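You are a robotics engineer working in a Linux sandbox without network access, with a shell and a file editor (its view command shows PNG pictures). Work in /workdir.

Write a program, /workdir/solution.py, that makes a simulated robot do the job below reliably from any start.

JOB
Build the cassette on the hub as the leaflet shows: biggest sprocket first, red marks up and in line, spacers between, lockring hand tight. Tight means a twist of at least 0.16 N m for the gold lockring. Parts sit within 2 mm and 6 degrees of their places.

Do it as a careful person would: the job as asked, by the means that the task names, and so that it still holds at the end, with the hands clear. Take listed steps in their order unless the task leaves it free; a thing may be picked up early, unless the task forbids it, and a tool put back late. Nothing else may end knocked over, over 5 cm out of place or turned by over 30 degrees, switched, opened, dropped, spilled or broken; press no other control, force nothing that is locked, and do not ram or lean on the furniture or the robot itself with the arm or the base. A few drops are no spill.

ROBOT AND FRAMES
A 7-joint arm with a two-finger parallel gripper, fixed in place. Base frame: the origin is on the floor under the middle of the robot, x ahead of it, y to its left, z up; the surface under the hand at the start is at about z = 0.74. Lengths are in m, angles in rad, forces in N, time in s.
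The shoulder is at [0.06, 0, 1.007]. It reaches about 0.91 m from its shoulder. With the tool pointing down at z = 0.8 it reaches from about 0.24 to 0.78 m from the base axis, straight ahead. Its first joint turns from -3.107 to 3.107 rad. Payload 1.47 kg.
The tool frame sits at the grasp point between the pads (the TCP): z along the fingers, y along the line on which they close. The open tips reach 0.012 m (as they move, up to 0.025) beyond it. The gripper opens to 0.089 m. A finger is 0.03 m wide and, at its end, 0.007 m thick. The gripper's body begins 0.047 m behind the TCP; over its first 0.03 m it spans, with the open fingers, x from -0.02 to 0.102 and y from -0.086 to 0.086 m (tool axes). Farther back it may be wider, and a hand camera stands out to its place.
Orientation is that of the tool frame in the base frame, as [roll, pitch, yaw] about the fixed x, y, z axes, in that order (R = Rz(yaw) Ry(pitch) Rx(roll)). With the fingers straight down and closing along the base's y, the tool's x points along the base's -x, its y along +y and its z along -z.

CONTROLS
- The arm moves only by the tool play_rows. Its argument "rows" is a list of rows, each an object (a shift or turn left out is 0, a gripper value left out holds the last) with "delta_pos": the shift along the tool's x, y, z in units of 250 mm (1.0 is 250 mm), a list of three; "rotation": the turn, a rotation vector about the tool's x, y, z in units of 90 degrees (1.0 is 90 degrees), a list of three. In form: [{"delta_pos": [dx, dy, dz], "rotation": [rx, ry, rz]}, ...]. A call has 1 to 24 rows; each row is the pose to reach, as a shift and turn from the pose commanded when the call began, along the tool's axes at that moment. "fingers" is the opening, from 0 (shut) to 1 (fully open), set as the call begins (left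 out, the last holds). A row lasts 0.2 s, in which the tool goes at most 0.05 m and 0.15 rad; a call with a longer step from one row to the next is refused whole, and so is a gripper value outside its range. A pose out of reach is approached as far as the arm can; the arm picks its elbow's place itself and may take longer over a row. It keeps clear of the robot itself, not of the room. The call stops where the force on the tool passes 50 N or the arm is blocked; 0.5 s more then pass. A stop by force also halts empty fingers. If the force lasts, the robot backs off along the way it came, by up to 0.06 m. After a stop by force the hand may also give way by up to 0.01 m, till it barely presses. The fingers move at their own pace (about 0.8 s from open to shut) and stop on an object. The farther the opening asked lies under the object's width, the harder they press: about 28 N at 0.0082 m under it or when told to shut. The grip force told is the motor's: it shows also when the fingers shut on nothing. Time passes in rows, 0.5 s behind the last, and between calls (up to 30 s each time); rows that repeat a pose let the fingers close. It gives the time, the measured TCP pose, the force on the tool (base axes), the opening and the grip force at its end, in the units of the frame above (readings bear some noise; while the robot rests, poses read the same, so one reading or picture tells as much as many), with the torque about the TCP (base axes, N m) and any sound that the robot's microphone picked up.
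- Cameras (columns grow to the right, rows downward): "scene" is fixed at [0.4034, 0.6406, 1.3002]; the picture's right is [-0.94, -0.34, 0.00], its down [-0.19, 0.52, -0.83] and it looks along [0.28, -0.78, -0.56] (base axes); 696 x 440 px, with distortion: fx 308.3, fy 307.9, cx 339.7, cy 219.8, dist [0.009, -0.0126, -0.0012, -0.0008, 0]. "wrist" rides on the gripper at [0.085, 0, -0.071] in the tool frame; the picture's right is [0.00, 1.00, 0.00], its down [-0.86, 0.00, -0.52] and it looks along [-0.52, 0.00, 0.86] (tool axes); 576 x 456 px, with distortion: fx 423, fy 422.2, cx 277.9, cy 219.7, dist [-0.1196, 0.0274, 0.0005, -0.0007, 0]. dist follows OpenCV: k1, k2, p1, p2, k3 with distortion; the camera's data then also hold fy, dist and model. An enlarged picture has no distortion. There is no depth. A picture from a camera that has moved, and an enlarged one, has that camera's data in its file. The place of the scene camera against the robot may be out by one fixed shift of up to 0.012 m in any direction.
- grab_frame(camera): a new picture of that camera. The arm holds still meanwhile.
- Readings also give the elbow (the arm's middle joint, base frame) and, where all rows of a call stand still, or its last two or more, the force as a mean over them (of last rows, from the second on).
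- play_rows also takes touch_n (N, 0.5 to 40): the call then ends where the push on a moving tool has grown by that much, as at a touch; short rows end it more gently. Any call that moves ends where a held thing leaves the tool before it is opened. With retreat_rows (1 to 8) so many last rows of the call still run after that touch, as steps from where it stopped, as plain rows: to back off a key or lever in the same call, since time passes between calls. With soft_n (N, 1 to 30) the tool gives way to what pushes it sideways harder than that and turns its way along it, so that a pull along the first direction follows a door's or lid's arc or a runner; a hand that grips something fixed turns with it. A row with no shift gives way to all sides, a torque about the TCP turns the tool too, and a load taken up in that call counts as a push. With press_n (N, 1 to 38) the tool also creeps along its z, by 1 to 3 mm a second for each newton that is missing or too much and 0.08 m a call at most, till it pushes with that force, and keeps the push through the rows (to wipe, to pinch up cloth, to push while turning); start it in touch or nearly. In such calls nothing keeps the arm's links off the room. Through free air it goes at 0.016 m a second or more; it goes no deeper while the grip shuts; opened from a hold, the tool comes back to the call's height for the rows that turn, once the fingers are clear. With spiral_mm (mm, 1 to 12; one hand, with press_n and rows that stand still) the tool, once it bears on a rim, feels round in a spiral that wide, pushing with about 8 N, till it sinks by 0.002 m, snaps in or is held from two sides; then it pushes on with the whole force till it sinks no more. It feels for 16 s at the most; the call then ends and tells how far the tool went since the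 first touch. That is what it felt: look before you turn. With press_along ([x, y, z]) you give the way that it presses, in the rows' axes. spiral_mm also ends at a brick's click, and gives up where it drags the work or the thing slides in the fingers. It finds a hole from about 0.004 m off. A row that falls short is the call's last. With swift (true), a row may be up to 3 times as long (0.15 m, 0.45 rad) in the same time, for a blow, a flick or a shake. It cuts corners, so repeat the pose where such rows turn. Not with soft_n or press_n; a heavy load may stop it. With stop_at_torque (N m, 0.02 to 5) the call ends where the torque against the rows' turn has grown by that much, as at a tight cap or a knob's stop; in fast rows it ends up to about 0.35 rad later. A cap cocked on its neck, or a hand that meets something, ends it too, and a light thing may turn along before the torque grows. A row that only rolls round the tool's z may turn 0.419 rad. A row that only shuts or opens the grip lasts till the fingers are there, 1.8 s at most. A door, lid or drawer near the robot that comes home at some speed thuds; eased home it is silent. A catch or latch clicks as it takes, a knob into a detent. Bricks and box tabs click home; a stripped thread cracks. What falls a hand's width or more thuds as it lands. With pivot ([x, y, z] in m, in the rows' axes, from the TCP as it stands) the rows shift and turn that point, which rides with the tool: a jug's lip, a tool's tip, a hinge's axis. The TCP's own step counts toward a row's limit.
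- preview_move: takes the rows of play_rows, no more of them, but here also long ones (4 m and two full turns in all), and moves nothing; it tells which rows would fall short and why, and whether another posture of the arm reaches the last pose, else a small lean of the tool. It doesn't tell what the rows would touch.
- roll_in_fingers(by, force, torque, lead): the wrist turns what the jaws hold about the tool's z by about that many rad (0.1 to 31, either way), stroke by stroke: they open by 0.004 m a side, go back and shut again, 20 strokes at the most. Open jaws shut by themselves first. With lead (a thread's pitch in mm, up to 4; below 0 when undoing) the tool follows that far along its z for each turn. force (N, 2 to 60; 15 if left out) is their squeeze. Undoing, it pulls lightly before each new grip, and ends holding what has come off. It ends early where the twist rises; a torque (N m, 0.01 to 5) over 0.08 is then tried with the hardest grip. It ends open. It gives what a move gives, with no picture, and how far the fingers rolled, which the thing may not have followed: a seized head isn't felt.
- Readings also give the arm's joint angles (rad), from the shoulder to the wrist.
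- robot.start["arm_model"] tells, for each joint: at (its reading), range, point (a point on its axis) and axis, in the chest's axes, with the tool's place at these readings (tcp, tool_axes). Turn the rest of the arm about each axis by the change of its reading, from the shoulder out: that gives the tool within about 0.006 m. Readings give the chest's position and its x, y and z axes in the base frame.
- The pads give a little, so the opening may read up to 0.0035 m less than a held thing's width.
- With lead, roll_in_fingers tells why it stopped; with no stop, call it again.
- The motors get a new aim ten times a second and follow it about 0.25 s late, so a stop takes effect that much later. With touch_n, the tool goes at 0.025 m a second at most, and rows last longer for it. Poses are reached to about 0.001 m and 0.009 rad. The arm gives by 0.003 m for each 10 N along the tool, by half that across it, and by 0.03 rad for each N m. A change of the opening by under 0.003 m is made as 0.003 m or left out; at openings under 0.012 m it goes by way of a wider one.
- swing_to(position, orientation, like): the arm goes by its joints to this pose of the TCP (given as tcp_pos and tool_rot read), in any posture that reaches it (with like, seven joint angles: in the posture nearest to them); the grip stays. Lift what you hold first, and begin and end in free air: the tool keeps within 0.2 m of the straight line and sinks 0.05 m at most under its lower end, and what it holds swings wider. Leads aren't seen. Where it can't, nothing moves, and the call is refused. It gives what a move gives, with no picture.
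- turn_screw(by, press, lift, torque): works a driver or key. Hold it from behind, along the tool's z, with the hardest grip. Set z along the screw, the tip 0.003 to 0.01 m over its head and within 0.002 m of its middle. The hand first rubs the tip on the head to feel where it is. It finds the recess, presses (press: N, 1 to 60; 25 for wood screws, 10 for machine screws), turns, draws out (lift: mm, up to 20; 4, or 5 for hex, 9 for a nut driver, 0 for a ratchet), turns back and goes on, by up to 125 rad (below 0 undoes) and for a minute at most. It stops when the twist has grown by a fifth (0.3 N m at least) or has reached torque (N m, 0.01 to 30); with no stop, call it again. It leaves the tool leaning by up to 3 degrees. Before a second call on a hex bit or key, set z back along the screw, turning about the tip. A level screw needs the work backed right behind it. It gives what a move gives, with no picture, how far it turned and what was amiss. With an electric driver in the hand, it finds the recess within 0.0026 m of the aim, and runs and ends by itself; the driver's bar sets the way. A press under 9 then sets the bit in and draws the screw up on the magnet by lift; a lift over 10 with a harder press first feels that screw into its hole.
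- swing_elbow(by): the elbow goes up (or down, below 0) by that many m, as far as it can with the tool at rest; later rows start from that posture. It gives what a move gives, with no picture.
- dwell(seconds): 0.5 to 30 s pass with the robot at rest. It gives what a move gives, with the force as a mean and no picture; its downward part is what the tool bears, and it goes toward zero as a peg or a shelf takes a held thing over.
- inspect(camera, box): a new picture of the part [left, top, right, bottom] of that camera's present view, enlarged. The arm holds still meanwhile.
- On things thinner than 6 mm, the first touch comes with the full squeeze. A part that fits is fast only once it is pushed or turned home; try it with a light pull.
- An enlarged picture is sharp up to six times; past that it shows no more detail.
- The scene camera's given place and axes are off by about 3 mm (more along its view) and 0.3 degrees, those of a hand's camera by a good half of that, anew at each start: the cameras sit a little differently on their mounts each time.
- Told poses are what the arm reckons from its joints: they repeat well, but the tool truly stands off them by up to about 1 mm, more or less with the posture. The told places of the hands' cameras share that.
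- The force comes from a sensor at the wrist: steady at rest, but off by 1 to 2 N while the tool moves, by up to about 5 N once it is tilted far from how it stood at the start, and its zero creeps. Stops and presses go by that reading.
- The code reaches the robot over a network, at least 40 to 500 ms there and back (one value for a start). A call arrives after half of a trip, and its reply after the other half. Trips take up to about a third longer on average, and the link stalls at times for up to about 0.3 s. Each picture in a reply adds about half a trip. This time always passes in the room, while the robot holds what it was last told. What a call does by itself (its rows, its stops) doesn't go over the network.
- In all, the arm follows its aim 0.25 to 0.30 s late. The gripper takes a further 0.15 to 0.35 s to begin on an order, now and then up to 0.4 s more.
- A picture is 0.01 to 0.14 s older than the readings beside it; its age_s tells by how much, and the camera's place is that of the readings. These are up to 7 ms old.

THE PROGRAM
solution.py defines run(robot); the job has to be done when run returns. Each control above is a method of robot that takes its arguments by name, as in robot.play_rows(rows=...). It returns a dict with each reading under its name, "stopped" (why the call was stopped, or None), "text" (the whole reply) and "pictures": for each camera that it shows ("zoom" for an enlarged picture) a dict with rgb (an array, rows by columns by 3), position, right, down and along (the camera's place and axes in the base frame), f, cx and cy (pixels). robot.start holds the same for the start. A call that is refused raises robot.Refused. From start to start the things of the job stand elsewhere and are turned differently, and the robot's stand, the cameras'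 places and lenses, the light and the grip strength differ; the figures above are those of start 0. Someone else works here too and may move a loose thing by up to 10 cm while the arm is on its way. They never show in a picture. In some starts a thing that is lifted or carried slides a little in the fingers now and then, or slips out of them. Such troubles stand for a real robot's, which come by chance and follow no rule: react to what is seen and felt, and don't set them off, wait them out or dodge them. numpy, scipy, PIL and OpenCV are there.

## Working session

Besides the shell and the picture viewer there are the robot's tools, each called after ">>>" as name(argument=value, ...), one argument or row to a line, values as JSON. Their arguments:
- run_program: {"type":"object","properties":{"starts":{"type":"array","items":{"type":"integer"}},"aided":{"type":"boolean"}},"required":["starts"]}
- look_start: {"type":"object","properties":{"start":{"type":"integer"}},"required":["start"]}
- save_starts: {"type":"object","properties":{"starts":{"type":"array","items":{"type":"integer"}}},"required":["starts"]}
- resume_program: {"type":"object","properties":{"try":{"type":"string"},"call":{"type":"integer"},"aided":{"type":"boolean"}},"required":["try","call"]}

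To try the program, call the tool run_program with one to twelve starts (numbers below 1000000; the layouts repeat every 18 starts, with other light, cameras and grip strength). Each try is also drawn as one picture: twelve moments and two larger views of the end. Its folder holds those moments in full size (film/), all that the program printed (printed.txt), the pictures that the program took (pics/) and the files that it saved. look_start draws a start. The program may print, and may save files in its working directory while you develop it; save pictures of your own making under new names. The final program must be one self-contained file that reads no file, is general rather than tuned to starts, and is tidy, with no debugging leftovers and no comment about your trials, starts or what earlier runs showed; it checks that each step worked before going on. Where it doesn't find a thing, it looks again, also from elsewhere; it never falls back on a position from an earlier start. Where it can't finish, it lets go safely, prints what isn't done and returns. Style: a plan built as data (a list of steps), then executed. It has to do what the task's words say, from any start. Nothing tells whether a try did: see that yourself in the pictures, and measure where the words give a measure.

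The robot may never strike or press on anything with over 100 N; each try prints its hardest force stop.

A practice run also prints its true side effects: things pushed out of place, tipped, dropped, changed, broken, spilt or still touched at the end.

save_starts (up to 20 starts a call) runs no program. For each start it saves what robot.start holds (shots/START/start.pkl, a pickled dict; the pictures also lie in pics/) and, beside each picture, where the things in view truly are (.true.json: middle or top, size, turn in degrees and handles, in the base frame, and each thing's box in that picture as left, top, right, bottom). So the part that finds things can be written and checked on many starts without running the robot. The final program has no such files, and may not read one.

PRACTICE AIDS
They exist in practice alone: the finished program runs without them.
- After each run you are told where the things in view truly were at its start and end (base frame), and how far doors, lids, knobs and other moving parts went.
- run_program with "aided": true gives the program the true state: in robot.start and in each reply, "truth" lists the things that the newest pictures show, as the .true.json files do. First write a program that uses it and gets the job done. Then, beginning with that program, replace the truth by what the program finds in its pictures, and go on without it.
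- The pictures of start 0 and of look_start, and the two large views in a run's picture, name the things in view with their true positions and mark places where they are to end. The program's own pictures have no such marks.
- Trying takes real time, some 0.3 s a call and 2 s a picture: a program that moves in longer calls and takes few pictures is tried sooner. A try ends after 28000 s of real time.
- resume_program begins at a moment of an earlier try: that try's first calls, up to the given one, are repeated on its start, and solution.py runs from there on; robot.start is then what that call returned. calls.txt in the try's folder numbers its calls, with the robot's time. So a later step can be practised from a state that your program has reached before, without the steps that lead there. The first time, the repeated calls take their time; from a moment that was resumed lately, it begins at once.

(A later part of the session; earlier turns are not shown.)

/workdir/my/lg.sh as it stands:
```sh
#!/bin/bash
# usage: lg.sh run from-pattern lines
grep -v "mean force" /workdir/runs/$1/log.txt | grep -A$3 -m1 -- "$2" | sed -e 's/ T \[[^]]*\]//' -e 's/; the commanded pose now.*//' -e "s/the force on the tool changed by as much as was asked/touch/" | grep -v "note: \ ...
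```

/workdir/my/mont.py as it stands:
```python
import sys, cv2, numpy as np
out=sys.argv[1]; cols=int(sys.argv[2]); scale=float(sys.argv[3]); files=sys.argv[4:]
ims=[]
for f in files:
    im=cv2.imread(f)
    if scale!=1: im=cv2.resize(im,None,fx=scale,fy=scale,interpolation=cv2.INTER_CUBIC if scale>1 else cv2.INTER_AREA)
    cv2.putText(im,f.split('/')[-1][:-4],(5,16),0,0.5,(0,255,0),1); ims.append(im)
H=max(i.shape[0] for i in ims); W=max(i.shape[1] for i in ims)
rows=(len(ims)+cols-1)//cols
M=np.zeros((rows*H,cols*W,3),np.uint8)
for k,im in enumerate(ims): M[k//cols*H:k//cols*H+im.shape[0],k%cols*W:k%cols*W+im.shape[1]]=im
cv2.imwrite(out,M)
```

>>> run_program(
  starts=[1,2,4,5,11,14],
)

```text
start 1: the program ran to its end; ended at 822 s after 449 calls; force stops 0; side effects: none; picture: runs/026_start1/film.png
truly, at the start (base frame, m): twenty-one tooth sprocket middle [0.183, 0.34, 0.777], turned -61.0 degrees; blue spacer middle [0.4, 0.101, 0.771], turned -43.0 degrees; nineteen tooth sprocket middle [0.262, 0.258, 0.777], turned -58.0 degrees; blue spacer middle [0.447, 0.058, 0.771], turned -43.0 degrees; seventeen tooth sprocket middle [0.334, 0.186, 0.777], turned -22.0 degrees; blue spacer middle [0.494, 0.015, 0.771], turned -43.0 degrees; sixteen tooth sprocket middle [0.259, 0.422, 0.777], turned -72.0 degrees; blue spacer middle [0.443, 0.149, 0.771], turned -43.0 degrees; fifteen tooth sprocket middle [0.324, 0.345, 0.777], turned -37.0 degrees; blue spacer middle [0.491, 0.105, 0.771], turned -43.0 degrees; fourteen tooth sprocket middle [0.393, 0.27, 0.777], turned -28.0 degrees; blue spacer middle [0.538, 0.062, 0.771], turned -43.0 degrees; thirteen tooth sprocket middle [0.33, 0.484, 0.777], turned -66.0 degrees;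 blue spacer middle [0.487, 0.196, 0.771], turned -43.0 degrees; twelve tooth sprocket middle [0.393, 0.412, 0.777], turned -75.0 degrees; blue spacer middle [0.534, 0.152, 0.771], turned -43.0 degrees
truly, at the end (base frame, m): twenty-one tooth sprocket middle [0.596, 0.256, 0.825], turned -44.0 degrees; nineteen tooth sprocket middle [0.596, 0.256, 0.829], turned -44.0 degrees; seventeen tooth sprocket middle [0.595, 0.256, 0.833], turned -44.0 degrees; blue spacer middle [0.596, 0.255, 0.856], turned -58.0 degrees; sixteen tooth sprocket middle [0.596, 0.256, 0.837], turned -45.0 degrees; fifteen tooth sprocket middle [0.596, 0.256, 0.842], turned -45.0 degrees; fourteen tooth sprocket middle [0.596, 0.256, 0.846], turned -45.0 degrees; thirteen tooth sprocket middle [0.595, 0.256, 0.85], turned -46.0 degrees; twelve tooth sprocket middle [0.596, 0.256, 0.854], turned -45.0 degrees; eleven tooth sprocket middle [0.595, 0.257, 0.858], turned -45.0 degrees; gold lockring middle [0.596, 0.257, 0.862], turned 59.0 degrees; leaflet middle [0.628, 0.486, 0.873], turned -49.0 degrees; spacer board middle [0.49, 0.106, 0.757], turned -43.0 degrees; white parts box lid flap middle [0.629, 0.053, 0.741], turned to 0.0 degrees (shut 90.0, open 0.0); white parts box right lid wing middle [0.76, 0.069, 0.741], turned to 0.0 degrees (shut 90.0, open 0.0); chain carton middle [0.831, 0.134, 0.75], turned -42.0 degrees
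truly, parts that move: white parts box lid flap turns from 90 (shut) to 0 (open) degrees: 0 at the start, 0 to 0 on the way, 0 at the end; white parts box right lid wing turns from 90 (shut) to 0 (open) degrees: 0 at the start, 0 to 0 on the way, 0 at the end
Trying to put on the 12-tooth sprocket: the 12-tooth sprocket doesn't show in the hand
Trying to put on the 12-tooth sprocket: the 12-tooth sprocket doesn't show in the hand
Trying to put on the 12-tooth sprocket: the fingers met something above the 12-tooth sprocket
The cassette is built and its lockring is tight.

start 2: the program ran to its end; ended at 528 s after 279 calls; force stops 0; side effects: none; picture: runs/026_start2/film.png
truly, at the start (base frame, m): twenty-one tooth sprocket middle [0.26, 0.403, 0.777], turned -62.0 degrees; blue spacer middle [0.441, 0.131, 0.771], turned -43.0 degrees; nineteen tooth sprocket middle [0.336, 0.318, 0.777], turned -60.0 degrees; blue spacer middle [0.487, 0.087, 0.771], turned -43.0 degrees; seventeen tooth sprocket middle [0.406, 0.244, 0.777], turned -24.0 degrees; blue spacer middle [0.534, 0.044, 0.771], turned -43.0 degrees; sixteen tooth sprocket middle [0.338, 0.482, 0.777], turned -74.0 degrees; blue spacer middle [0.484, 0.178, 0.771], turned -43.0 degrees; fifteen tooth sprocket middle [0.401, 0.404, 0.777], turned -39.0 degrees; blue spacer middle [0.531, 0.134, 0.771], turned -43.0 degrees; fourteen tooth sprocket middle [0.468, 0.326, 0.777], turned -30.0 degrees; blue spacer middle [0.578, 0.091, 0.771], turned -43.0 degrees; thirteen tooth sprocket middle [0.411, 0.542, 0.777], turned -68.0 degrees; blue spacer middle [0.528, 0.225, 0.771], turned -43.0 degrees; twelve tooth sprocket middle [0.473, 0.468, 0.777], turned -77.0 degrees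; blue spacer middle [0.575, 0.181, 0.771], turned -43.0 degrees
truly, at the end (base frame, m): twenty-one tooth sprocket middle [0.631, 0.292, 0.825], turned -46.0 degrees; blue spacer middle [0.441, 0.131, 0.771], turned -43.0 degrees; nineteen tooth sprocket middle [0.631, 0.292, 0.829], turned -45.0 degrees; blue spacer middle [0.487, 0.087, 0.771], turned -43.0 degrees; seventeen tooth sprocket middle [0.631, 0.292, 0.833], turned -45.0 degrees; blue spacer middle [0.534, 0.044, 0.771], turned -43.0 degrees; sixteen tooth sprocket middle [0.631, 0.292, 0.837], turned -46.0 degrees; blue spacer middle [0.628, 0.282, 0.857], turned -2.0 degrees; fifteen tooth sprocket middle [0.401, 0.404, 0.777], turned -39.0 degrees; fourteen tooth sprocket middle [0.468, 0.326, 0.777], turned -30.0 degrees; blue spacer middle [0.579, 0.089, 0.771], turned -43.0 degrees; thirteen tooth sprocket middle [0.411, 0.542, 0.777], turned -68.0 degrees; twelve tooth sprocket middle [0.473, 0.468, 0.777], turned -77.0 degrees; eleven tooth sprocket middle [0.532, 0.395, 0.777], turned -62.0 degrees; gold lockring middle [0.621, 0.137, 0.756], turned -43.0 degrees; spacer board middle [0.531, 0.135, 0.757], turned -43.0 degrees
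Trying to put on the 16-tooth sprocket: the 16-tooth sprocket doesn't show in the hand
Trying to put on the 16-tooth sprocket: the 16-tooth sprocket doesn't show in the hand
Trying to put on spacer 4: the spacer isn't in the hand
Trying to put on spacer 4: the spacer isn't where it was
Trying to put on spacer 4: the spacer isn't where it was
Trying to put on spacer 4: the spacer doesn't go down the hub
Trying to put on spacer 4: the spacer doesn't go down the hub
Trying to put on spacer 4: the spacer doesn't go down the hub
Not done: put on spacer 4; put on the 15-tooth sprocket; put on spacer 5; put on the 14-tooth sprocket; put on spacer 6; put on the 13-tooth sprocket; put on spacer 7; put on the 12-tooth sprocket; put on spacer 8; put on the 11-tooth sprocket; set the lockring on its thread; screw the lockring tight; take the hand away

start 4: the program ran to its end; ended at 785 s after 430 calls; force stops 0; side effects: none; picture: runs/026_start4/film.png
truly, at the start (base frame, m): twenty-one tooth sprocket middle [0.256, 0.424, 0.777], turned -67.0 degrees; blue spacer middle [0.481, 0.188, 0.771], turned -45.0 degrees; nineteen tooth sprocket middle [0.326, 0.333, 0.777], turned -65.0 degrees; blue spacer middle [0.526, 0.143, 0.771], turned -45.0 degrees; seventeen tooth sprocket middle [0.389, 0.253, 0.777], turned -29.0 degrees; blue spacer middle [0.571, 0.098, 0.771], turned -45.0 degrees; sixteen tooth sprocket middle [0.342, 0.496, 0.777], turned -79.0 degrees; blue spacer middle [0.526, 0.234, 0.771], turned -45.0 degrees; fifteen tooth sprocket middle [0.397, 0.413, 0.777], turned -44.0 degrees; blue spacer middle [0.571, 0.188, 0.771], turned -45.0 degrees; fourteen tooth sprocket middle [0.457, 0.33, 0.777], turned -35.0 degrees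; blue spacer middle [0.616, 0.143, 0.771], turned -45.0 degrees; thirteen tooth sprocket middle [0.419, 0.55, 0.777], turned -72.0 degrees; blue spacer middle [0.571, 0.279, 0.771], turned -45.0 degrees; twelve tooth sprocket middle [0.474, 0.471, 0.777], turned -82.0 degrees; blue spacer middle [0.616, 0.234, 0.771], turned -45.0 degrees
truly, at the end (base frame, m): twenty-one tooth sprocket middle [0.666, 0.327, 0.825], turned -46.0 degrees; nineteen tooth sprocket middle [0.666, 0.327, 0.829], turned -46.0 degrees; seventeen tooth sprocket middle [0.666, 0.327, 0.833], turned -46.0 degrees; blue spacer middle [0.666, 0.326, 0.856], turned -60.0 degrees; sixteen tooth sprocket middle [0.666, 0.327, 0.837], turned -45.0 degrees; fifteen tooth sprocket middle [0.666, 0.327, 0.842], turned -44.0 degrees; fourteen tooth sprocket middle [0.666, 0.327, 0.846], turned -46.0 degrees; thirteen tooth sprocket middle [0.666, 0.327, 0.85], turned -45.0 degrees; twelve tooth sprocket middle [0.666, 0.327, 0.854], turned -45.0 degrees; eleven tooth sprocket middle [0.666, 0.327, 0.858], turned -45.0 degrees; gold lockring middle [0.667, 0.327, 0.862], turned -27.0 degrees; spacer board middle [0.571, 0.189, 0.757], turned -45.0 degrees; leaflet middle [0.778, 0.564, 0.873], turned -46.0 degrees; white parts box lid flap middle [0.699, 0.124, 0.741], turned to 0.0 degrees (shut 90.0, open 0.0); white parts box right lid wing middle [0.831, 0.14, 0.741], turned to 0.0 degrees (shut 90.0, open 0.0); chain carton middle [0.902, 0.205, 0.75], turned -42.0 degrees
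truly, parts that move: white parts box lid flap turns from 90 (shut) to 0 (open) degrees: 0 at the start, 0 to 0 on the way, 0 at the end; white parts box right lid wing turns from 90 (shut) to 0 (open) degrees: 0 at the start, 0 to 0 on the way, 0 at the end
Trying to put on the 13-tooth sprocket: the 13-tooth sprocket doesn't show in the hand
The cassette is built and its lockring is tight.

start 5: the program ran to its end; ended at 1046 s after 463 calls; force stops 0; side effects: none; picture: runs/026_start5/film.png
truly, at the start (base frame, m): twenty-one tooth sprocket middle [0.339, 0.104, 0.777], turned -107.0 degrees; blue spacer middle [0.305, -0.201, 0.771], turned -94.0 degrees; nineteen tooth sprocket middle [0.335, -0.01, 0.777], turned -104.0 degrees; blue spacer middle [0.301, -0.265, 0.771], turned -94.0 degrees; seventeen tooth sprocket middle [0.333, -0.112, 0.777], turned -68.0 degrees; blue spacer middle [0.297, -0.329, 0.771], turned -94.0 degrees; sixteen tooth sprocket middle [0.451, 0.106, 0.777], turned -119.0 degrees; blue spacer middle [0.369, -0.205, 0.771], turned -94.0 degrees; fifteen tooth sprocket middle [0.441, 0.006, 0.777], turned -83.0 degrees; blue spacer middle [0.365, -0.269, 0.771], turned -94.0 degrees; fourteen tooth sprocket middle [0.435, -0.096, 0.777], turned -74.0 degrees; blue spacer middle [0.361, -0.333, 0.771], turned -94.0 degrees; thirteen tooth sprocket middle [0.545, 0.098, 0.777], turned -112.0 degrees; blue spacer middle [0.433, -0.209, 0.771], turned -94.0 degrees; twelve tooth sprocket middle [0.537, 0.002, 0.777], turned -121.0 degrees; blue spacer middle [0.429, -0.273, 0.771], turned -94.0 degrees
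truly, at the end (base frame, m): twenty-one tooth sprocket middle [0.552, -0.24, 0.825], turned -91.0 degrees; nineteen tooth sprocket middle [0.552, -0.24, 0.829], turned -90.0 degrees; seventeen tooth sprocket middle [0.552, -0.24, 0.833], turned -91.0 degrees; blue spacer middle [0.552, -0.241, 0.856], turned -31.0 degrees; sixteen tooth sprocket middle [0.552, -0.24, 0.837], turned -90.0 degrees; fifteen tooth sprocket middle [0.552, -0.24, 0.842], turned -90.0 degrees; fourteen tooth sprocket middle [0.552, -0.24, 0.846], turned -90.0 degrees; thirteen tooth sprocket middle [0.552, -0.24, 0.85], turned -90.0 degrees; twelve tooth sprocket middle [0.552, -0.241, 0.854], turned -90.0 degrees
Trying to put on the 21-tooth sprocket: the 21-tooth sprocket doesn't show in the hand
Trying to put on the 21-tooth sprocket: the 21-tooth sprocket doesn't show in the hand
Trying to put on the 11-tooth sprocket: the 11-tooth sprocket doesn't show in the hand
Trying to put on the 11-tooth sprocket: the 11-tooth sprocket doesn't show in the hand
Trying to put on the 11-tooth sprocket: the 11-tooth sprocket isn't where it was
Trying to put on the 11-tooth sprocket: the 11-tooth sprocket wasn't found
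Trying to put on the 11-tooth sprocket: the 11-tooth sprocket wasn't found
Trying to put on the 11-tooth sprocket: the 11-tooth sprocket wasn't found
Not done: put on the 11-tooth sprocket; set the lockring on its thread; screw the lockring tight; take the hand away

start 11: the program ran to its end; ended at 147 s after 85 calls; force stops 0; side effects: none; picture: runs/026_start11/film.png
truly, at the start (base frame, m): twenty-one tooth sprocket middle [0.364, 0.379, 0.777], turned -64.0 degrees; blue spacer middle [0.574, 0.151, 0.771], turned -43.0 degrees; nineteen tooth sprocket middle [0.438, 0.293, 0.777], turned -62.0 degrees; blue spacer middle [0.621, 0.108, 0.771], turned -43.0 degrees; seventeen tooth sprocket middle [0.505, 0.216, 0.777], turned -26.0 degrees; blue spacer middle [0.668, 0.064, 0.771], turned -43.0 degrees; sixteen tooth sprocket middle [0.445, 0.457, 0.777], turned -76.0 degrees; blue spacer middle [0.618, 0.198, 0.771], turned -43.0 degrees; fifteen tooth sprocket middle [0.505, 0.376, 0.777], turned -40.0 degrees; blue spacer middle [0.665, 0.155, 0.771], turned -43.0 degrees; fourteen tooth sprocket middle [0.57, 0.297, 0.777], turned -32.0 degrees; blue spacer middle [0.711, 0.111, 0.771], turned -43.0 degrees; thirteen tooth sprocket middle [0.52, 0.514, 0.777], turned -69.0 degrees; blue spacer middle [0.661, 0.245, 0.771], turned -43.0 degrees; twelve tooth sprocket middle [0.579, 0.438, 0.777], turned -79.0 degrees; blue spacer middle [0.708, 0.202, 0.771], turned -43.0 degrees
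truly, at the end (base frame, m): twenty-one tooth sprocket middle [0.364, 0.379, 0.777], turned -64.0 degrees; blue spacer middle [0.574, 0.151, 0.771], turned -43.0 degrees; nineteen tooth sprocket middle [0.438, 0.293, 0.777], turned -62.0 degrees; blue spacer middle [0.621, 0.108, 0.771], turned -43.0 degrees; seventeen tooth sprocket middle [0.505, 0.216, 0.777], turned -26.0 degrees; blue spacer middle [0.668, 0.064, 0.771], turned -43.0 degrees; sixteen tooth sprocket middle [0.445, 0.457, 0.777], turned -76.0 degrees; blue spacer middle [0.618, 0.198, 0.771], turned -43.0 degrees; fifteen tooth sprocket middle [0.505, 0.376, 0.777], turned -40.0 degrees; blue spacer middle [0.665, 0.155, 0.771], turned -43.0 degrees; fourteen tooth sprocket middle [0.57, 0.297, 0.777], turned -32.0 degrees; blue spacer middle [0.711, 0.111, 0.771], turned -43.0 degrees; thirteen tooth sprocket middle [0.52, 0.514, 0.777], turned -69.0 degrees; blue spacer middle [0.661, 0.245, 0.771], turned -43.0 degrees; twelve tooth sprocket middle [0.579, 0.438, 0.777], turned -79.0 degrees; blue spacer middle [0.708, 0.202, 0.771], turned -43.0 degrees
Trying to find the hub: the hub wasn't found
Trying to find the hub: the hub wasn't found
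Trying to find the hub: the hub wasn't found
Trying to find the hub: the hub wasn't found
Trying to find the hub: the hub wasn't found
Trying to find the hub: the hub wasn't found
Not done: find the hub; put on the 21-tooth sprocket; put on spacer 1; put on the 19-tooth sprocket; put on spacer 2; put on the 17-tooth sprocket; put on spacer 3; put on the 16-tooth sprocket; put on spacer 4; put on the 15-tooth sprocket; put on spacer 5; put on the 14-tooth sprocket; put on spacer 6; put on the 13-tooth sprocket; put on spacer 7; put on the 12-tooth sprocket; put on spacer 8; put on the 11-tooth sprocket; set the lockring on its thread; screw the lockring tight; take the hand away

start 14: the program ran to its end; ended at 834 s after 496 calls; force stops 0; side effects: none; picture: runs/026_start14/film.png
truly, at the start (base frame, m): twenty-one tooth sprocket middle [0.366, 0.376, 0.777], turned -66.0 degrees; blue spacer middle [0.578, 0.138, 0.771], turned -43.0 degrees; nineteen tooth sprocket middle [0.437, 0.287, 0.777], turned -64.0 degrees; blue spacer middle [0.625, 0.094, 0.771], turned -43.0 degrees; seventeen tooth sprocket middle [0.502, 0.209, 0.777], turned -27.0 degrees; blue spacer middle [0.672, 0.05, 0.771], turned -43.0 degrees; sixteen tooth sprocket middle [0.45, 0.451, 0.777], turned -78.0 degrees; blue spacer middle [0.621, 0.184, 0.771], turned -43.0 degrees; fifteen tooth sprocket middle [0.507, 0.368, 0.777], turned -42.0 degrees; blue spacer middle [0.668, 0.141, 0.771], turned -43.0 degrees; fourteen tooth sprocket middle [0.569, 0.287, 0.777], turned -33.0 degrees; blue spacer middle [0.715, 0.097, 0.771], turned -43.0 degrees; thirteen tooth sprocket middle [0.526, 0.506, 0.777], turned -71.0 degrees; blue spacer middle [0.665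, 0.231, 0.771], turned -43.0 degrees; twelve tooth sprocket middle [0.583, 0.428, 0.777], turned -81.0 degrees; blue spacer middle [0.712, 0.188, 0.771], turned -43.0 degrees
truly, at the end (base frame, m): twenty-one tooth sprocket middle [0.772, 0.292, 0.825], turned -45.0 degrees; nineteen tooth sprocket middle [0.772, 0.291, 0.829], turned -45.0 degrees; seventeen tooth sprocket middle [0.772, 0.291, 0.833], turned -45.0 degrees; blue spacer middle [0.772, 0.291, 0.856], turned -69.0 degrees; sixteen tooth sprocket middle [0.772, 0.291, 0.837], turned -45.0 degrees; fifteen tooth sprocket middle [0.772, 0.291, 0.842], turned -45.0 degrees; fourteen tooth sprocket middle [0.772, 0.291, 0.846], turned -45.0 degrees; thirteen tooth sprocket middle [0.772, 0.292, 0.85], turned -45.0 degrees; twelve tooth sprocket middle [0.772, 0.291, 0.854], turned -45.0 degrees; eleven tooth sprocket middle [0.772, 0.292, 0.858], turned -45.0 degrees; gold lockring middle [0.773, 0.291, 0.862], turned -26.0 degrees; spacer board middle [0.668, 0.141, 0.757], turned -43.0 degrees; leaflet middle [0.821, 0.555, 0.873], turned -49.0 degrees; white parts box lid flap middle [0.805, 0.089, 0.741], turned to 0.0 degrees (shut 90.0, open 0.0); white parts box right lid wing middle [0.937, 0.104, 0.741], turned to 0.0 degrees (shut 90.0, open 0.0); chain carton middle [1.008, 0.169, 0.75], turned -42.0 degrees
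truly, parts that move: white parts box lid flap turns from 90 (shut) to 0 (open) degrees: 0 at the start, 0 to 0 on the way, 0 at the end; white parts box right lid wing turns from 90 (shut) to 0 (open) degrees: 0 at the start, 0 to 0 on the way, 0 at the end
The cassette is built and its lockring is tight.
```

```bash
cd /workdir; my/sm.sh 026_start1 026_start2 026_start4 026_start5 026_start14 | grep -v "^look\|^find" | awk '/##|!|TILT|screw|UNW|NA|HUB/'; head -40 runs/026_start11/log.txt | grep -A12 "find the hub" | cut -c1-200
```

```text
## 026_start1
12T: w-39/-95 L0 wt0.30 !the 12-tooth sprocket doesn't show in the hand! !the 12-tooth sprocket doesn't show in the hand! !the fingers met something above the 12-tooth sprocket! w-39/-95 L0 wt0.50 d0.1,0.1 g-3.5 > -3.5 S-0.13/0.67
set the l: w-78/-94 L0 wt0.50 g14.5 > 14.7 HUB0.32 lies [ 0.13 -0.26 14.55]
screw the:stroke 0.0 2.299999999 14.0 13.7 12.6 12.1 11.2 10.2 9.7 9.2 8.3 NA (37.59:-0.27) (37.69:0.29) held0.30
## 026_start2
16T: w-23/-85 L0 wt0.90 !the 16-tooth sprocket doesn't show in the hand! !the 16-tooth sprocket doesn't show in the hand! TILT6 w-23/-86 L0 wt0.80 d0.1,0.1 g-19.0 > -0.3 -13.2 -20.5 S-0.16/0.52
spacer 4: w-24/-93 L0 wt0.10 d0.2,0.1 NA !the spacer isn't in the hand! NA UNWIND NA !the spacer isn't where it was! !the spacer isn't where it was! w-127/-93 L0 wt0.00 d-0.0,-0.0 g-15.3 > 6.2 5.8 5.7 5.6 5.0 !the spacer doesn't go down the hub! TILT10 d0.1,0.1 g-9.7 > 6.9 3.9 3.7 3.5 3.5 3.5 !the spacer doesn't go down the hub! NA w-37/-93 L0 wt0.10 d-0.1,-0.1 g-15.4 > 5.4 5.1 5.1 5.2 5.2 !the spacer doesn't go down the hub! NA
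## 026_start4
13T: w-30/-86 L0 wt0.20 !the 13-tooth sprocket doesn't show in the hand! d-0.1,-0.1 g-4.8 > -5.2 S4.30/0.53
set the l: w17/-2 L10 wt0.50 g14.5 > 14.9 HUB0.36 lies [-0.36 -0.03 14.42]
screw the:stroke 0.0 2.299999999 14.0 13.6 12.6 11.9 11.0 10.1 9.5 8.8 8.0 NA (37.94:0.29) held0.28
take the : NA
## 026_start5
21T: w-23/-86 L0 wt0.60 UNWIND !the 21-tooth sprocket doesn't show in the hand! UNWIND !the 21-tooth sprocket doesn't show in the hand! TILT24 w-19/-86 L0 wt0.70 UNWIND d-0.3,0.2 g-33.4 > -6.0 -20.1 -34.1 S-0.51/0.76
spacer 1: UNWIND w-116/-86 L0 wt0.50 d-0.1,0.0 g-28.3 > -28.3 blue1.
11T: w-61/-92 L0 wt0.50 !the 11-tooth sprocket doesn't show in the hand! !the 11-tooth sprocket doesn't show in the hand! !the 11-tooth sprocket isn't where it was! !the 11-tooth sprocket wasn't found! !the 11-tooth sprocket wasn't found! !the 11-tooth sprocket wasn't found!
## 026_start14
spacer 4: w-29/2 L22 wt0.30 d0.0,-0.1 g-15.4 > -15.7 TILT22 lies [ 1.1 1.41 -4.69]
spacer 6: w52/2 L22 wt0.40 d0.1,-0.4 g-6.8 > -6.8 TILT13 blue1.
set the l: w12/2 L22 wt-0.10 g14.5 > 15.0 HUB0.35 lies [ 0.07 -0.01 14.8 ]
screw the:stroke 27.0 0.79999999 15.1 14.3 14.2 13.8 13.6 13.1 12.9 12.8 12.5 12.1 11.8 11.5 11.1 11.0 10.5 10.4 10.3 10.0 9.8 9.3 9.0 8.8 8.6 8.6 NA (37.83:0.21) (37.93:0.53) held0.46
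===== find the hub
hub candidates [(0.7008830308914185, '[772.84 292.12 857.  ] yaw -136.0 tilt [0. 0.]')]
   hub [771.91 292.23 856.52] yaw -135.2 tilt [ 0. -0.] share 0.43 moved [-0.64 -0.26  1.2 ]
hub [772.55 292.5  855.32] yaw -135.2 tilt [-0. -0.] True r 0.7702466591946169
hub candidates [(0.7266833782196045, '[771.84 291.12 857.  ] yaw 76.0 tilt [0. 0.]')]
   hub [771.83 291.49 856.  ] yaw 77.1 tilt [-0.01  0.01] share 0.46 moved [-0.09  0.   -0.32]
hub [771.92 291.49 856.32] yaw 76.5 tilt [-0.01  0.  ] False r 0.7692818609601378
hub candidates [(0.6747440099716187, '[772.84 291.12 857.  ] yaw 0.0 tilt [0. 0.]')]
   hub [772.46 290.7  854.37] yaw -0.4 tilt [-0.01 -0.01] share 0.49 moved [-0.2  -0.4  -1.47]
hub [772.66 291.1  855.84] yaw -0.1 tilt [-0.01 -0.  ] False r 0.7698206262021315
TROUBLE the hub wasn't found
   note: ['mean force: [0.02, -0.09, -0.18]']
   note: ['mean force: [0.01, -0.08, -0.19]']
```

```bash
cd /workdir; my/lg.sh 026_start1 "===== put on the 12" 26 170;  my/lg.sh 026_start2 "===== put on the 16" 16 170; my/lg.sh 026_start5 "===== put on the 11" 24 170
```

```text
===== put on the 12-tooth sprocket
  grip: cost 0.2 wrists -39 -95 lean 0 gap 37.2 dist 254 contact -6.6
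  above t 476.0 p [394.  411.4 822.6] err [ 0.37  0.27 -0.51 -0.    0.59  0.2 ] F [-0.8, -0.1, 0.7] w 0.062 g 0.1 q [ 0.74 -0.38]
   locate 12-tooth sprocket [393.75 412.11 777.2 ] yaw -165.0 tilt [ 0.08 -0.07] share 0.99 True shift [0.12 0.98 0.7 ] level 0.0
  grip: cost 0.2 wrists -39 -95 lean 0 gap 38.1 dist 255 contact -6.6
  down t 479.4 p [393.6 413.2 795.5] err [-0.15  1.09 -0.32 -0.    0.59 -0.26] F [-1.0, -0.7, 0.7] w 0.062 g 0.0 q [ 0.69 -0.34]
  grip t 480.8 p [393.7 413.1 795.8] err [-0.05  0.99 -0.02 -0.    0.59 -0.26] F [-1.3, -0.7, 1.2] w 0.0508 g 28.3 q [ 0.7  -0.34]
  weight 0.30 of 0.29
  sight t 487.3 p [622.2 210.8 905.5] err [ 0.12  0.   -0.21 -1.89 -4.29  2.06] F [-0.9, -0.8, 0.4] w 0.0508 g 27.6 q [ 0.73 -1.48]
   hub [595.49 256.49 859.23] yaw -134.8 tilt [ 0.01 -0.  ] share 0.73 moved [-0.01  0.14 -0.09]
   locate 12-tooth sprocket [623.14 209.94 885.48] yaw -134.7 tilt [-0.23  0.09] share 0.53 True shift [ 0.26 -0.44 -1.05] level 0.34
TROUBLE the 12-tooth sprocket doesn't show in the hand
  sight t 491.7 p [621.7 210.7 905.2] err [-0.37  0.35 -0.42 -1.89 -4.29  2.06] F [-0.8, -0.8, 0.3] w 0.0508 g 27.6 q [ 0.73 -1.48]
   hub [595.44 256.51 859.13] yaw -134.8 tilt [ 0.01 -0.  ] share 0.75 moved [-0.05  0.02 -0.1 ]
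   locate 12-tooth sprocket [622.72 209.64 885.29] yaw -134.7 tilt [-0.22  0.06] share 0.52 True shift [ 0.25 -0.44 -1.04] level 0.34
TROUBLE the 12-tooth sprocket doesn't show in the hand
  grip: cost 0.2 wrists -39 -95 lean 0 gap 38.1 dist 255 contact -6.6
  above t 509.6 p [394.2 412.  823.8] err [ 0.45 -0.11 -0.02 -4.    0.59  0.74] F [-0.8, -0.8, 0.7] w 0.0627 g 0.1 q [ 0.74 -0.37]
   locate 12-tooth sprocket [393.78 411.49 777.33] yaw -164.9 tilt [ 0.14 -0.07] share 0.99 True shift [ 0.03 -0.62  0.13] level 0.0
  grip: cost 0.2 wrists -39 -95 lean 0 gap 37.6 dist 254 contact -6.6
  down t 513.8 p [393.7 412.7 797.6] err [-0.08  1.21  1.66 -4.    0.59 -0.47] F [-0.5, -0.7, 1.0] w 0.0627 g 0.0 q [ 0.7  -0.34]
TROUBLE the fingers met something above the 12-tooth sprocket
survey 50.0 0.68 [1, 0, 0, 0, 0, 0, 0, 0, 1, 1, 1, 1]
found [(0.93, '[393.6  412.11 776.8 ] yaw -165.0 tilt [0. 0.]')]
  grip: cost 0.2 wrists -39 -95 lean 0 gap 38.0 dist 255 contact -6.6
  above t 533.9 p [394. 412. 823.] err [ 0.4  -0.11 -0.41  0.   -2.59  3.2 ] F [-1.0, -0.8, 0.9] w 0.0617 g 0.0 q [ 0.17 -0.62]
   locate 12-tooth sprocket [393.73 411.44 777.26] yaw -164.9 tilt [ 0.1  -0.06] share 1.00 True shift [ 0.12 -0.67  0.46] level 0.0
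===== put on the 16-tooth sprocket
  grip: cost 0.3 wrists -24 -85 lean 0 gap 33.5 dist 350 contact 0.0
  above t 235.5 p [337.2 482.9 819.8] err [-0.37  0.21 -0.15  1.65 -3.77  4.37] F [-0.1, -0.3, -0.1] w 0.078 g 0.0 q [ 0.05 -0.4 ]
   locate 16-tooth sprocket [338.25 481.85 777.34] yaw -164.2 tilt [-0.06 -0.13] share 0.99 True shift [ 0.67 -0.84  0.84] level 0.0
  grip: cost 0.3 wrists -23 -85 lean 0 gap 34.8 dist 349 contact 0.0
  down t 239.0 p [338.2 481.9 792.5] err [-0.05  0.05 -0.3   1.8  -1.81  2.56] F [0.0, -0.2, 0.4] w 0.078 g 0.1 q [ 0.05 -0.38]
  grip t 240.4 p [338.2 482.  792.7] err [-0.05  0.15 -0.1   1.8  -1.81  2.56] F [-0.2, -0.3, 0.7] w 0.0668 g 23.9 q [ 0.05 -0.38]
  weight 0.90 of 0.51
  sight t 247.2 p [651.  241.5 902.1] err [-0.05  0.09 -0.22 -2.29 -3.92  1.42] F [0.1, -0.2, 0.0] w 0.0668 g 23.9 q [-0.05 -1.59]
   hub [630.28 291.33 859.08] yaw -134.9 tilt [ 0.01 -0.01] share 0.71 moved [-0.16 -0.16 -0.09]
   locate 16-tooth sprocket [652.24 238.34 885.25] yaw -135.4 tilt [-0.29  1.17] share 0.49 True shift [ 1.26 -2.99 -1.34] level 0.34
TROUBLE the 16-tooth sprocket doesn't show in the hand
  sight t 252.4 p [650.8 241.6 902.5] err [-0.09  0.34  0.26 -2.29 -3.92  1.42] F [0.3, -0.2, 0.0] w 0.0668 g 23.6 q [-0.04 -1.59]
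   hub [630.33 291.25 859.08] yaw -134.9 tilt [ 0.01 -0.01] share 0.70 moved [ 0.04 -0.08 -0.  ]
   locate 16-tooth sprocket [652.24 238.18 885.69] yaw -135.4 tilt [-0.26  1.14] share 0.49 True shift [ 1.25 -2.96 -1.3 ] level 0.34
TROUBLE the 16-tooth sprocket doesn't show in the hand
===== put on the 11-tooth sprocket
  grip: cost 0.1 wrists -60 -92 lean 0 gap 36.8 dist 149 contact -3.3
  above t 628.4 p [529.  -93.3 824.2] err [ 0.19  0.19 -0.08  1.9  -0.86  0.2 ] F [0.1, 0.2, -0.2] w 0.0578 g 0.2 q [-0.08 -1.08]
   locate 11-tooth sprocket [528.11 -92.7  777.31] yaw 164.3 tilt [0.03 0.13] share 0.98 True shift [-0.7   0.8   0.81] level 0.0
  grip: cost 0.2 wrists -61 -92 lean 0 gap 36.0 dist 150 contact -3.3
  down t 632.3 p [528.7 -92.2 797.3] err [ 0.59  0.5   0.21  1.14 -1.75 -3.89] F [0.5, -0.1, 0.1] w 0.0578 g 0.0 q [-0.07 -1.09]
  grip t 633.6 p [528.7 -92.2 797.5] err [ 0.59  0.5   0.41  1.14 -1.75 -3.89] F [0.0, 0.2, 0.2] w 0.0469 g 28.0 q [-0.07 -1.09]
  weight 0.50 of 0.24
  sight t 639.4 p [ 529.4 -288.4  907.3] err [ 0.51  0.42  0.2  -2.69 -0.95 -1.06] F [0.1, 0.3, 0.1] w 0.0469 g 28.0 q [-0.19 -1.74]
   hub [ 551.38 -240.81  859.25] yaw 179.8 tilt [-0.  0.] share 0.70 moved [ 0.16 -0.04  0.14]
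   locate 11-tooth sprocket [ 528.97 -289.21  887.99] yaw 48.7 tilt [-0.17  0.26] share 0.23 False shift [-0.08  0.16  0.85] level 0.34
TROUBLE the 11-tooth sprocket doesn't show in the hand
  sight t 644.1 p [ 529.3 -289.1  907. ] err [ 0.26 -0.24 -0.24 -2.69 -0.95 -1.06] F [0.2, 0.1, -0.1] w 0.0469 g 27.9 q [-0.18 -1.74]
   hub [ 551.39 -240.81  859.3 ] yaw 180.0 tilt [0. 0.] share 0.69 moved [0.01 0.   0.05]
   locate 11-tooth sprocket [ 528.64 -290.13  887.36] yaw 48.9 tilt [-0.11 -0.03] share 0.20 False shift [-0.41 -0.26  0.31] level 0.34
TROUBLE the 11-tooth sprocket doesn't show in the hand
  grip: cost 0.1 wrists -61 -92 lean 0 gap 36.0 dist 150 contact -3.3
  above t 662.4 p [528.5 -92.6 825.3] err [ 0.39  0.1   0.21  2.79 -4.45 -1.89] F [0.4, 0.0, -0.3] w 0.0587 g 0.1 q [-0.06 -1.08]
   locate 11-tooth sprocket [527.15 -93.59 775.21] yaw 164.9 tilt [-0.08  0.06] share 0.17 False shift [-0.96 -0.89 -2.1 ] level 0.34
   locate 11-tooth sprocket [527.15 -93.59 775.21] yaw 164.9 tilt [-0.08  0.06] share 0.17 False shift [-0.96 -0.89 -2.1 ] level 0.34
TROUBLE the 11-tooth sprocket isn't where it was
survey -14.999999999999998 0.43 [1, 0, 0, 0, 0, 0, 0, 0, 0, 0, 0, 1]
survey -10.0 0.68 [1, 0, 0, 0, 0, 0, 0, 0, 0, 0, 0, 1]
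survey -29.999999999999996 0.68 [1, 0, 0, 0, 0, 0, 0, 0, 0, 0, 0, 1]
```

```bash
cd /workdir; cat > my/at.py <<'EOF'
"""at.py out cols scale run:time ... -> montage of the wrist pictures taken first at/after these times"""
import glob,os,sys
def pic_at(run,t):
    calls=[l.split() for l in open(f'/workdir/runs/{run}/calls.txt')]
    grabs=[float(c[1]) for c in calls if len(c)>3 and c[3]=='grab_frame']
    pics=sorted(glob.glob(f'/workdir/runs/{run}/pics/*_wrist.png'))[1:]
    return next(p for p,g in zip(pics,grabs) if g>=t)
if __name__=='__main__':
    sel=[pic_at(a.split(':')[0],float(a.split(':')[1])) for a in sys.argv[4:]]
    print([s.split('/')[-3]+'/'+s.split('/')[-1][:3] for s in sel])
    os.system('python3 /workdir/my/mont.py '+' '.join(sys.argv[1:4]+sel))
EOF
grep -n "sight\|locate" runs/026_start5/log.txt | head -8 | cut -c1-150; grep -B3 "TROUBLE" runs/026_start4/log.txt | cut -c1-150; python3 my/at.py /tmp/v.png 3 0.85 026_start1:487 026_start2:247 026_start5:639 026_start5:662 026_start5:55 026_start11:40
```

```text
29:   locate 21-tooth sprocket [338.18 104.16 777.12] yaw 163.5 tilt [-0.12 -0.14] share 0.99 True shift [-0.94  1.89  0.62] level 0.0
39:  sight t 48.8 p [ 523.9 -285.9  896.9] err [ 0.23  0.   -0.48  0.44  0.14 -0.92] F [-0.5, -0.2, -0.6] T [0.03, -0.07, 0.01] w 0.0868 g 28.2 q [-2.
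41:   locate 21-tooth sprocket [ 523.93 -285.96  888.21] yaw 163.1 tilt [-0.02  0.04] share 0.11 True shift [ 0.2  -0.09  0.48] level 0.34
46:  sight t 59.9 p [ 523.7 -286.9  893.5] err [-0.26  0.34 -0.34 -1.15 -2.62 -0.91] F [-0.2, 0.0, -0.6] T [0.0, -0.03, 0.0] w 0.0868 g 28.2 q [-2.06 
48:   locate 21-tooth sprocket [ 523.84 -285.98  885.14] yaw 162.7 tilt [0.28 0.25] share 0.13 True shift [0.26 0.29 1.03] level 0.34
58:   locate 21-tooth sprocket [344.06 109.71 774.95] yaw 159.6 tilt [24.02 20.29] share 0.92 True shift [ 5.87  5.55 -2.17] level 0.34
68:  sight t 104.2 p [ 507.6 -302.7  892.1] err [-0.11  0.   -0.43 -4.7  -1.82 -2.44] F [-0.2, 0.6, 0.2] T [-0.12, 0.03, -0.04] w 0.0868 g 28.2 q [-1.
70:   locate 21-tooth sprocket [ 509.21 -300.47  883.48] yaw -178.2 tilt [-0.08 -0.05] share 0.75 True shift [-0.82 -0.56 -0.62] level 0.0
  sight t 441.3 p [688.2 277.7 905.2] err [ 0.04  0.34 -0.06 -1.74  2.58  3.4 ] F [-0.5, 0.2, 0.1] T [-0.01, -0.07, 0.01] w 0.0547 g 23.2 q [ 0.5  -1.
   hub [666.27 326.27 859.49] yaw -135.1 tilt [ 0.   -0.01] share 0.75 moved [-0.13  0.14 -0.33]
   locate 13-tooth sprocket [687.71 277.31 888.38] yaw -108.4 tilt [-0.77 -0.7 ] share 0.18 False shift [-0.44  0.09  1.1 ] level 0.34
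TROUBLE the 13-tooth sprocket doesn't show in the hand
['026_start1/326', '026_start2/167', '026_start5/384', '026_start5/397', '026_start5/037', '026_start11/025']
```

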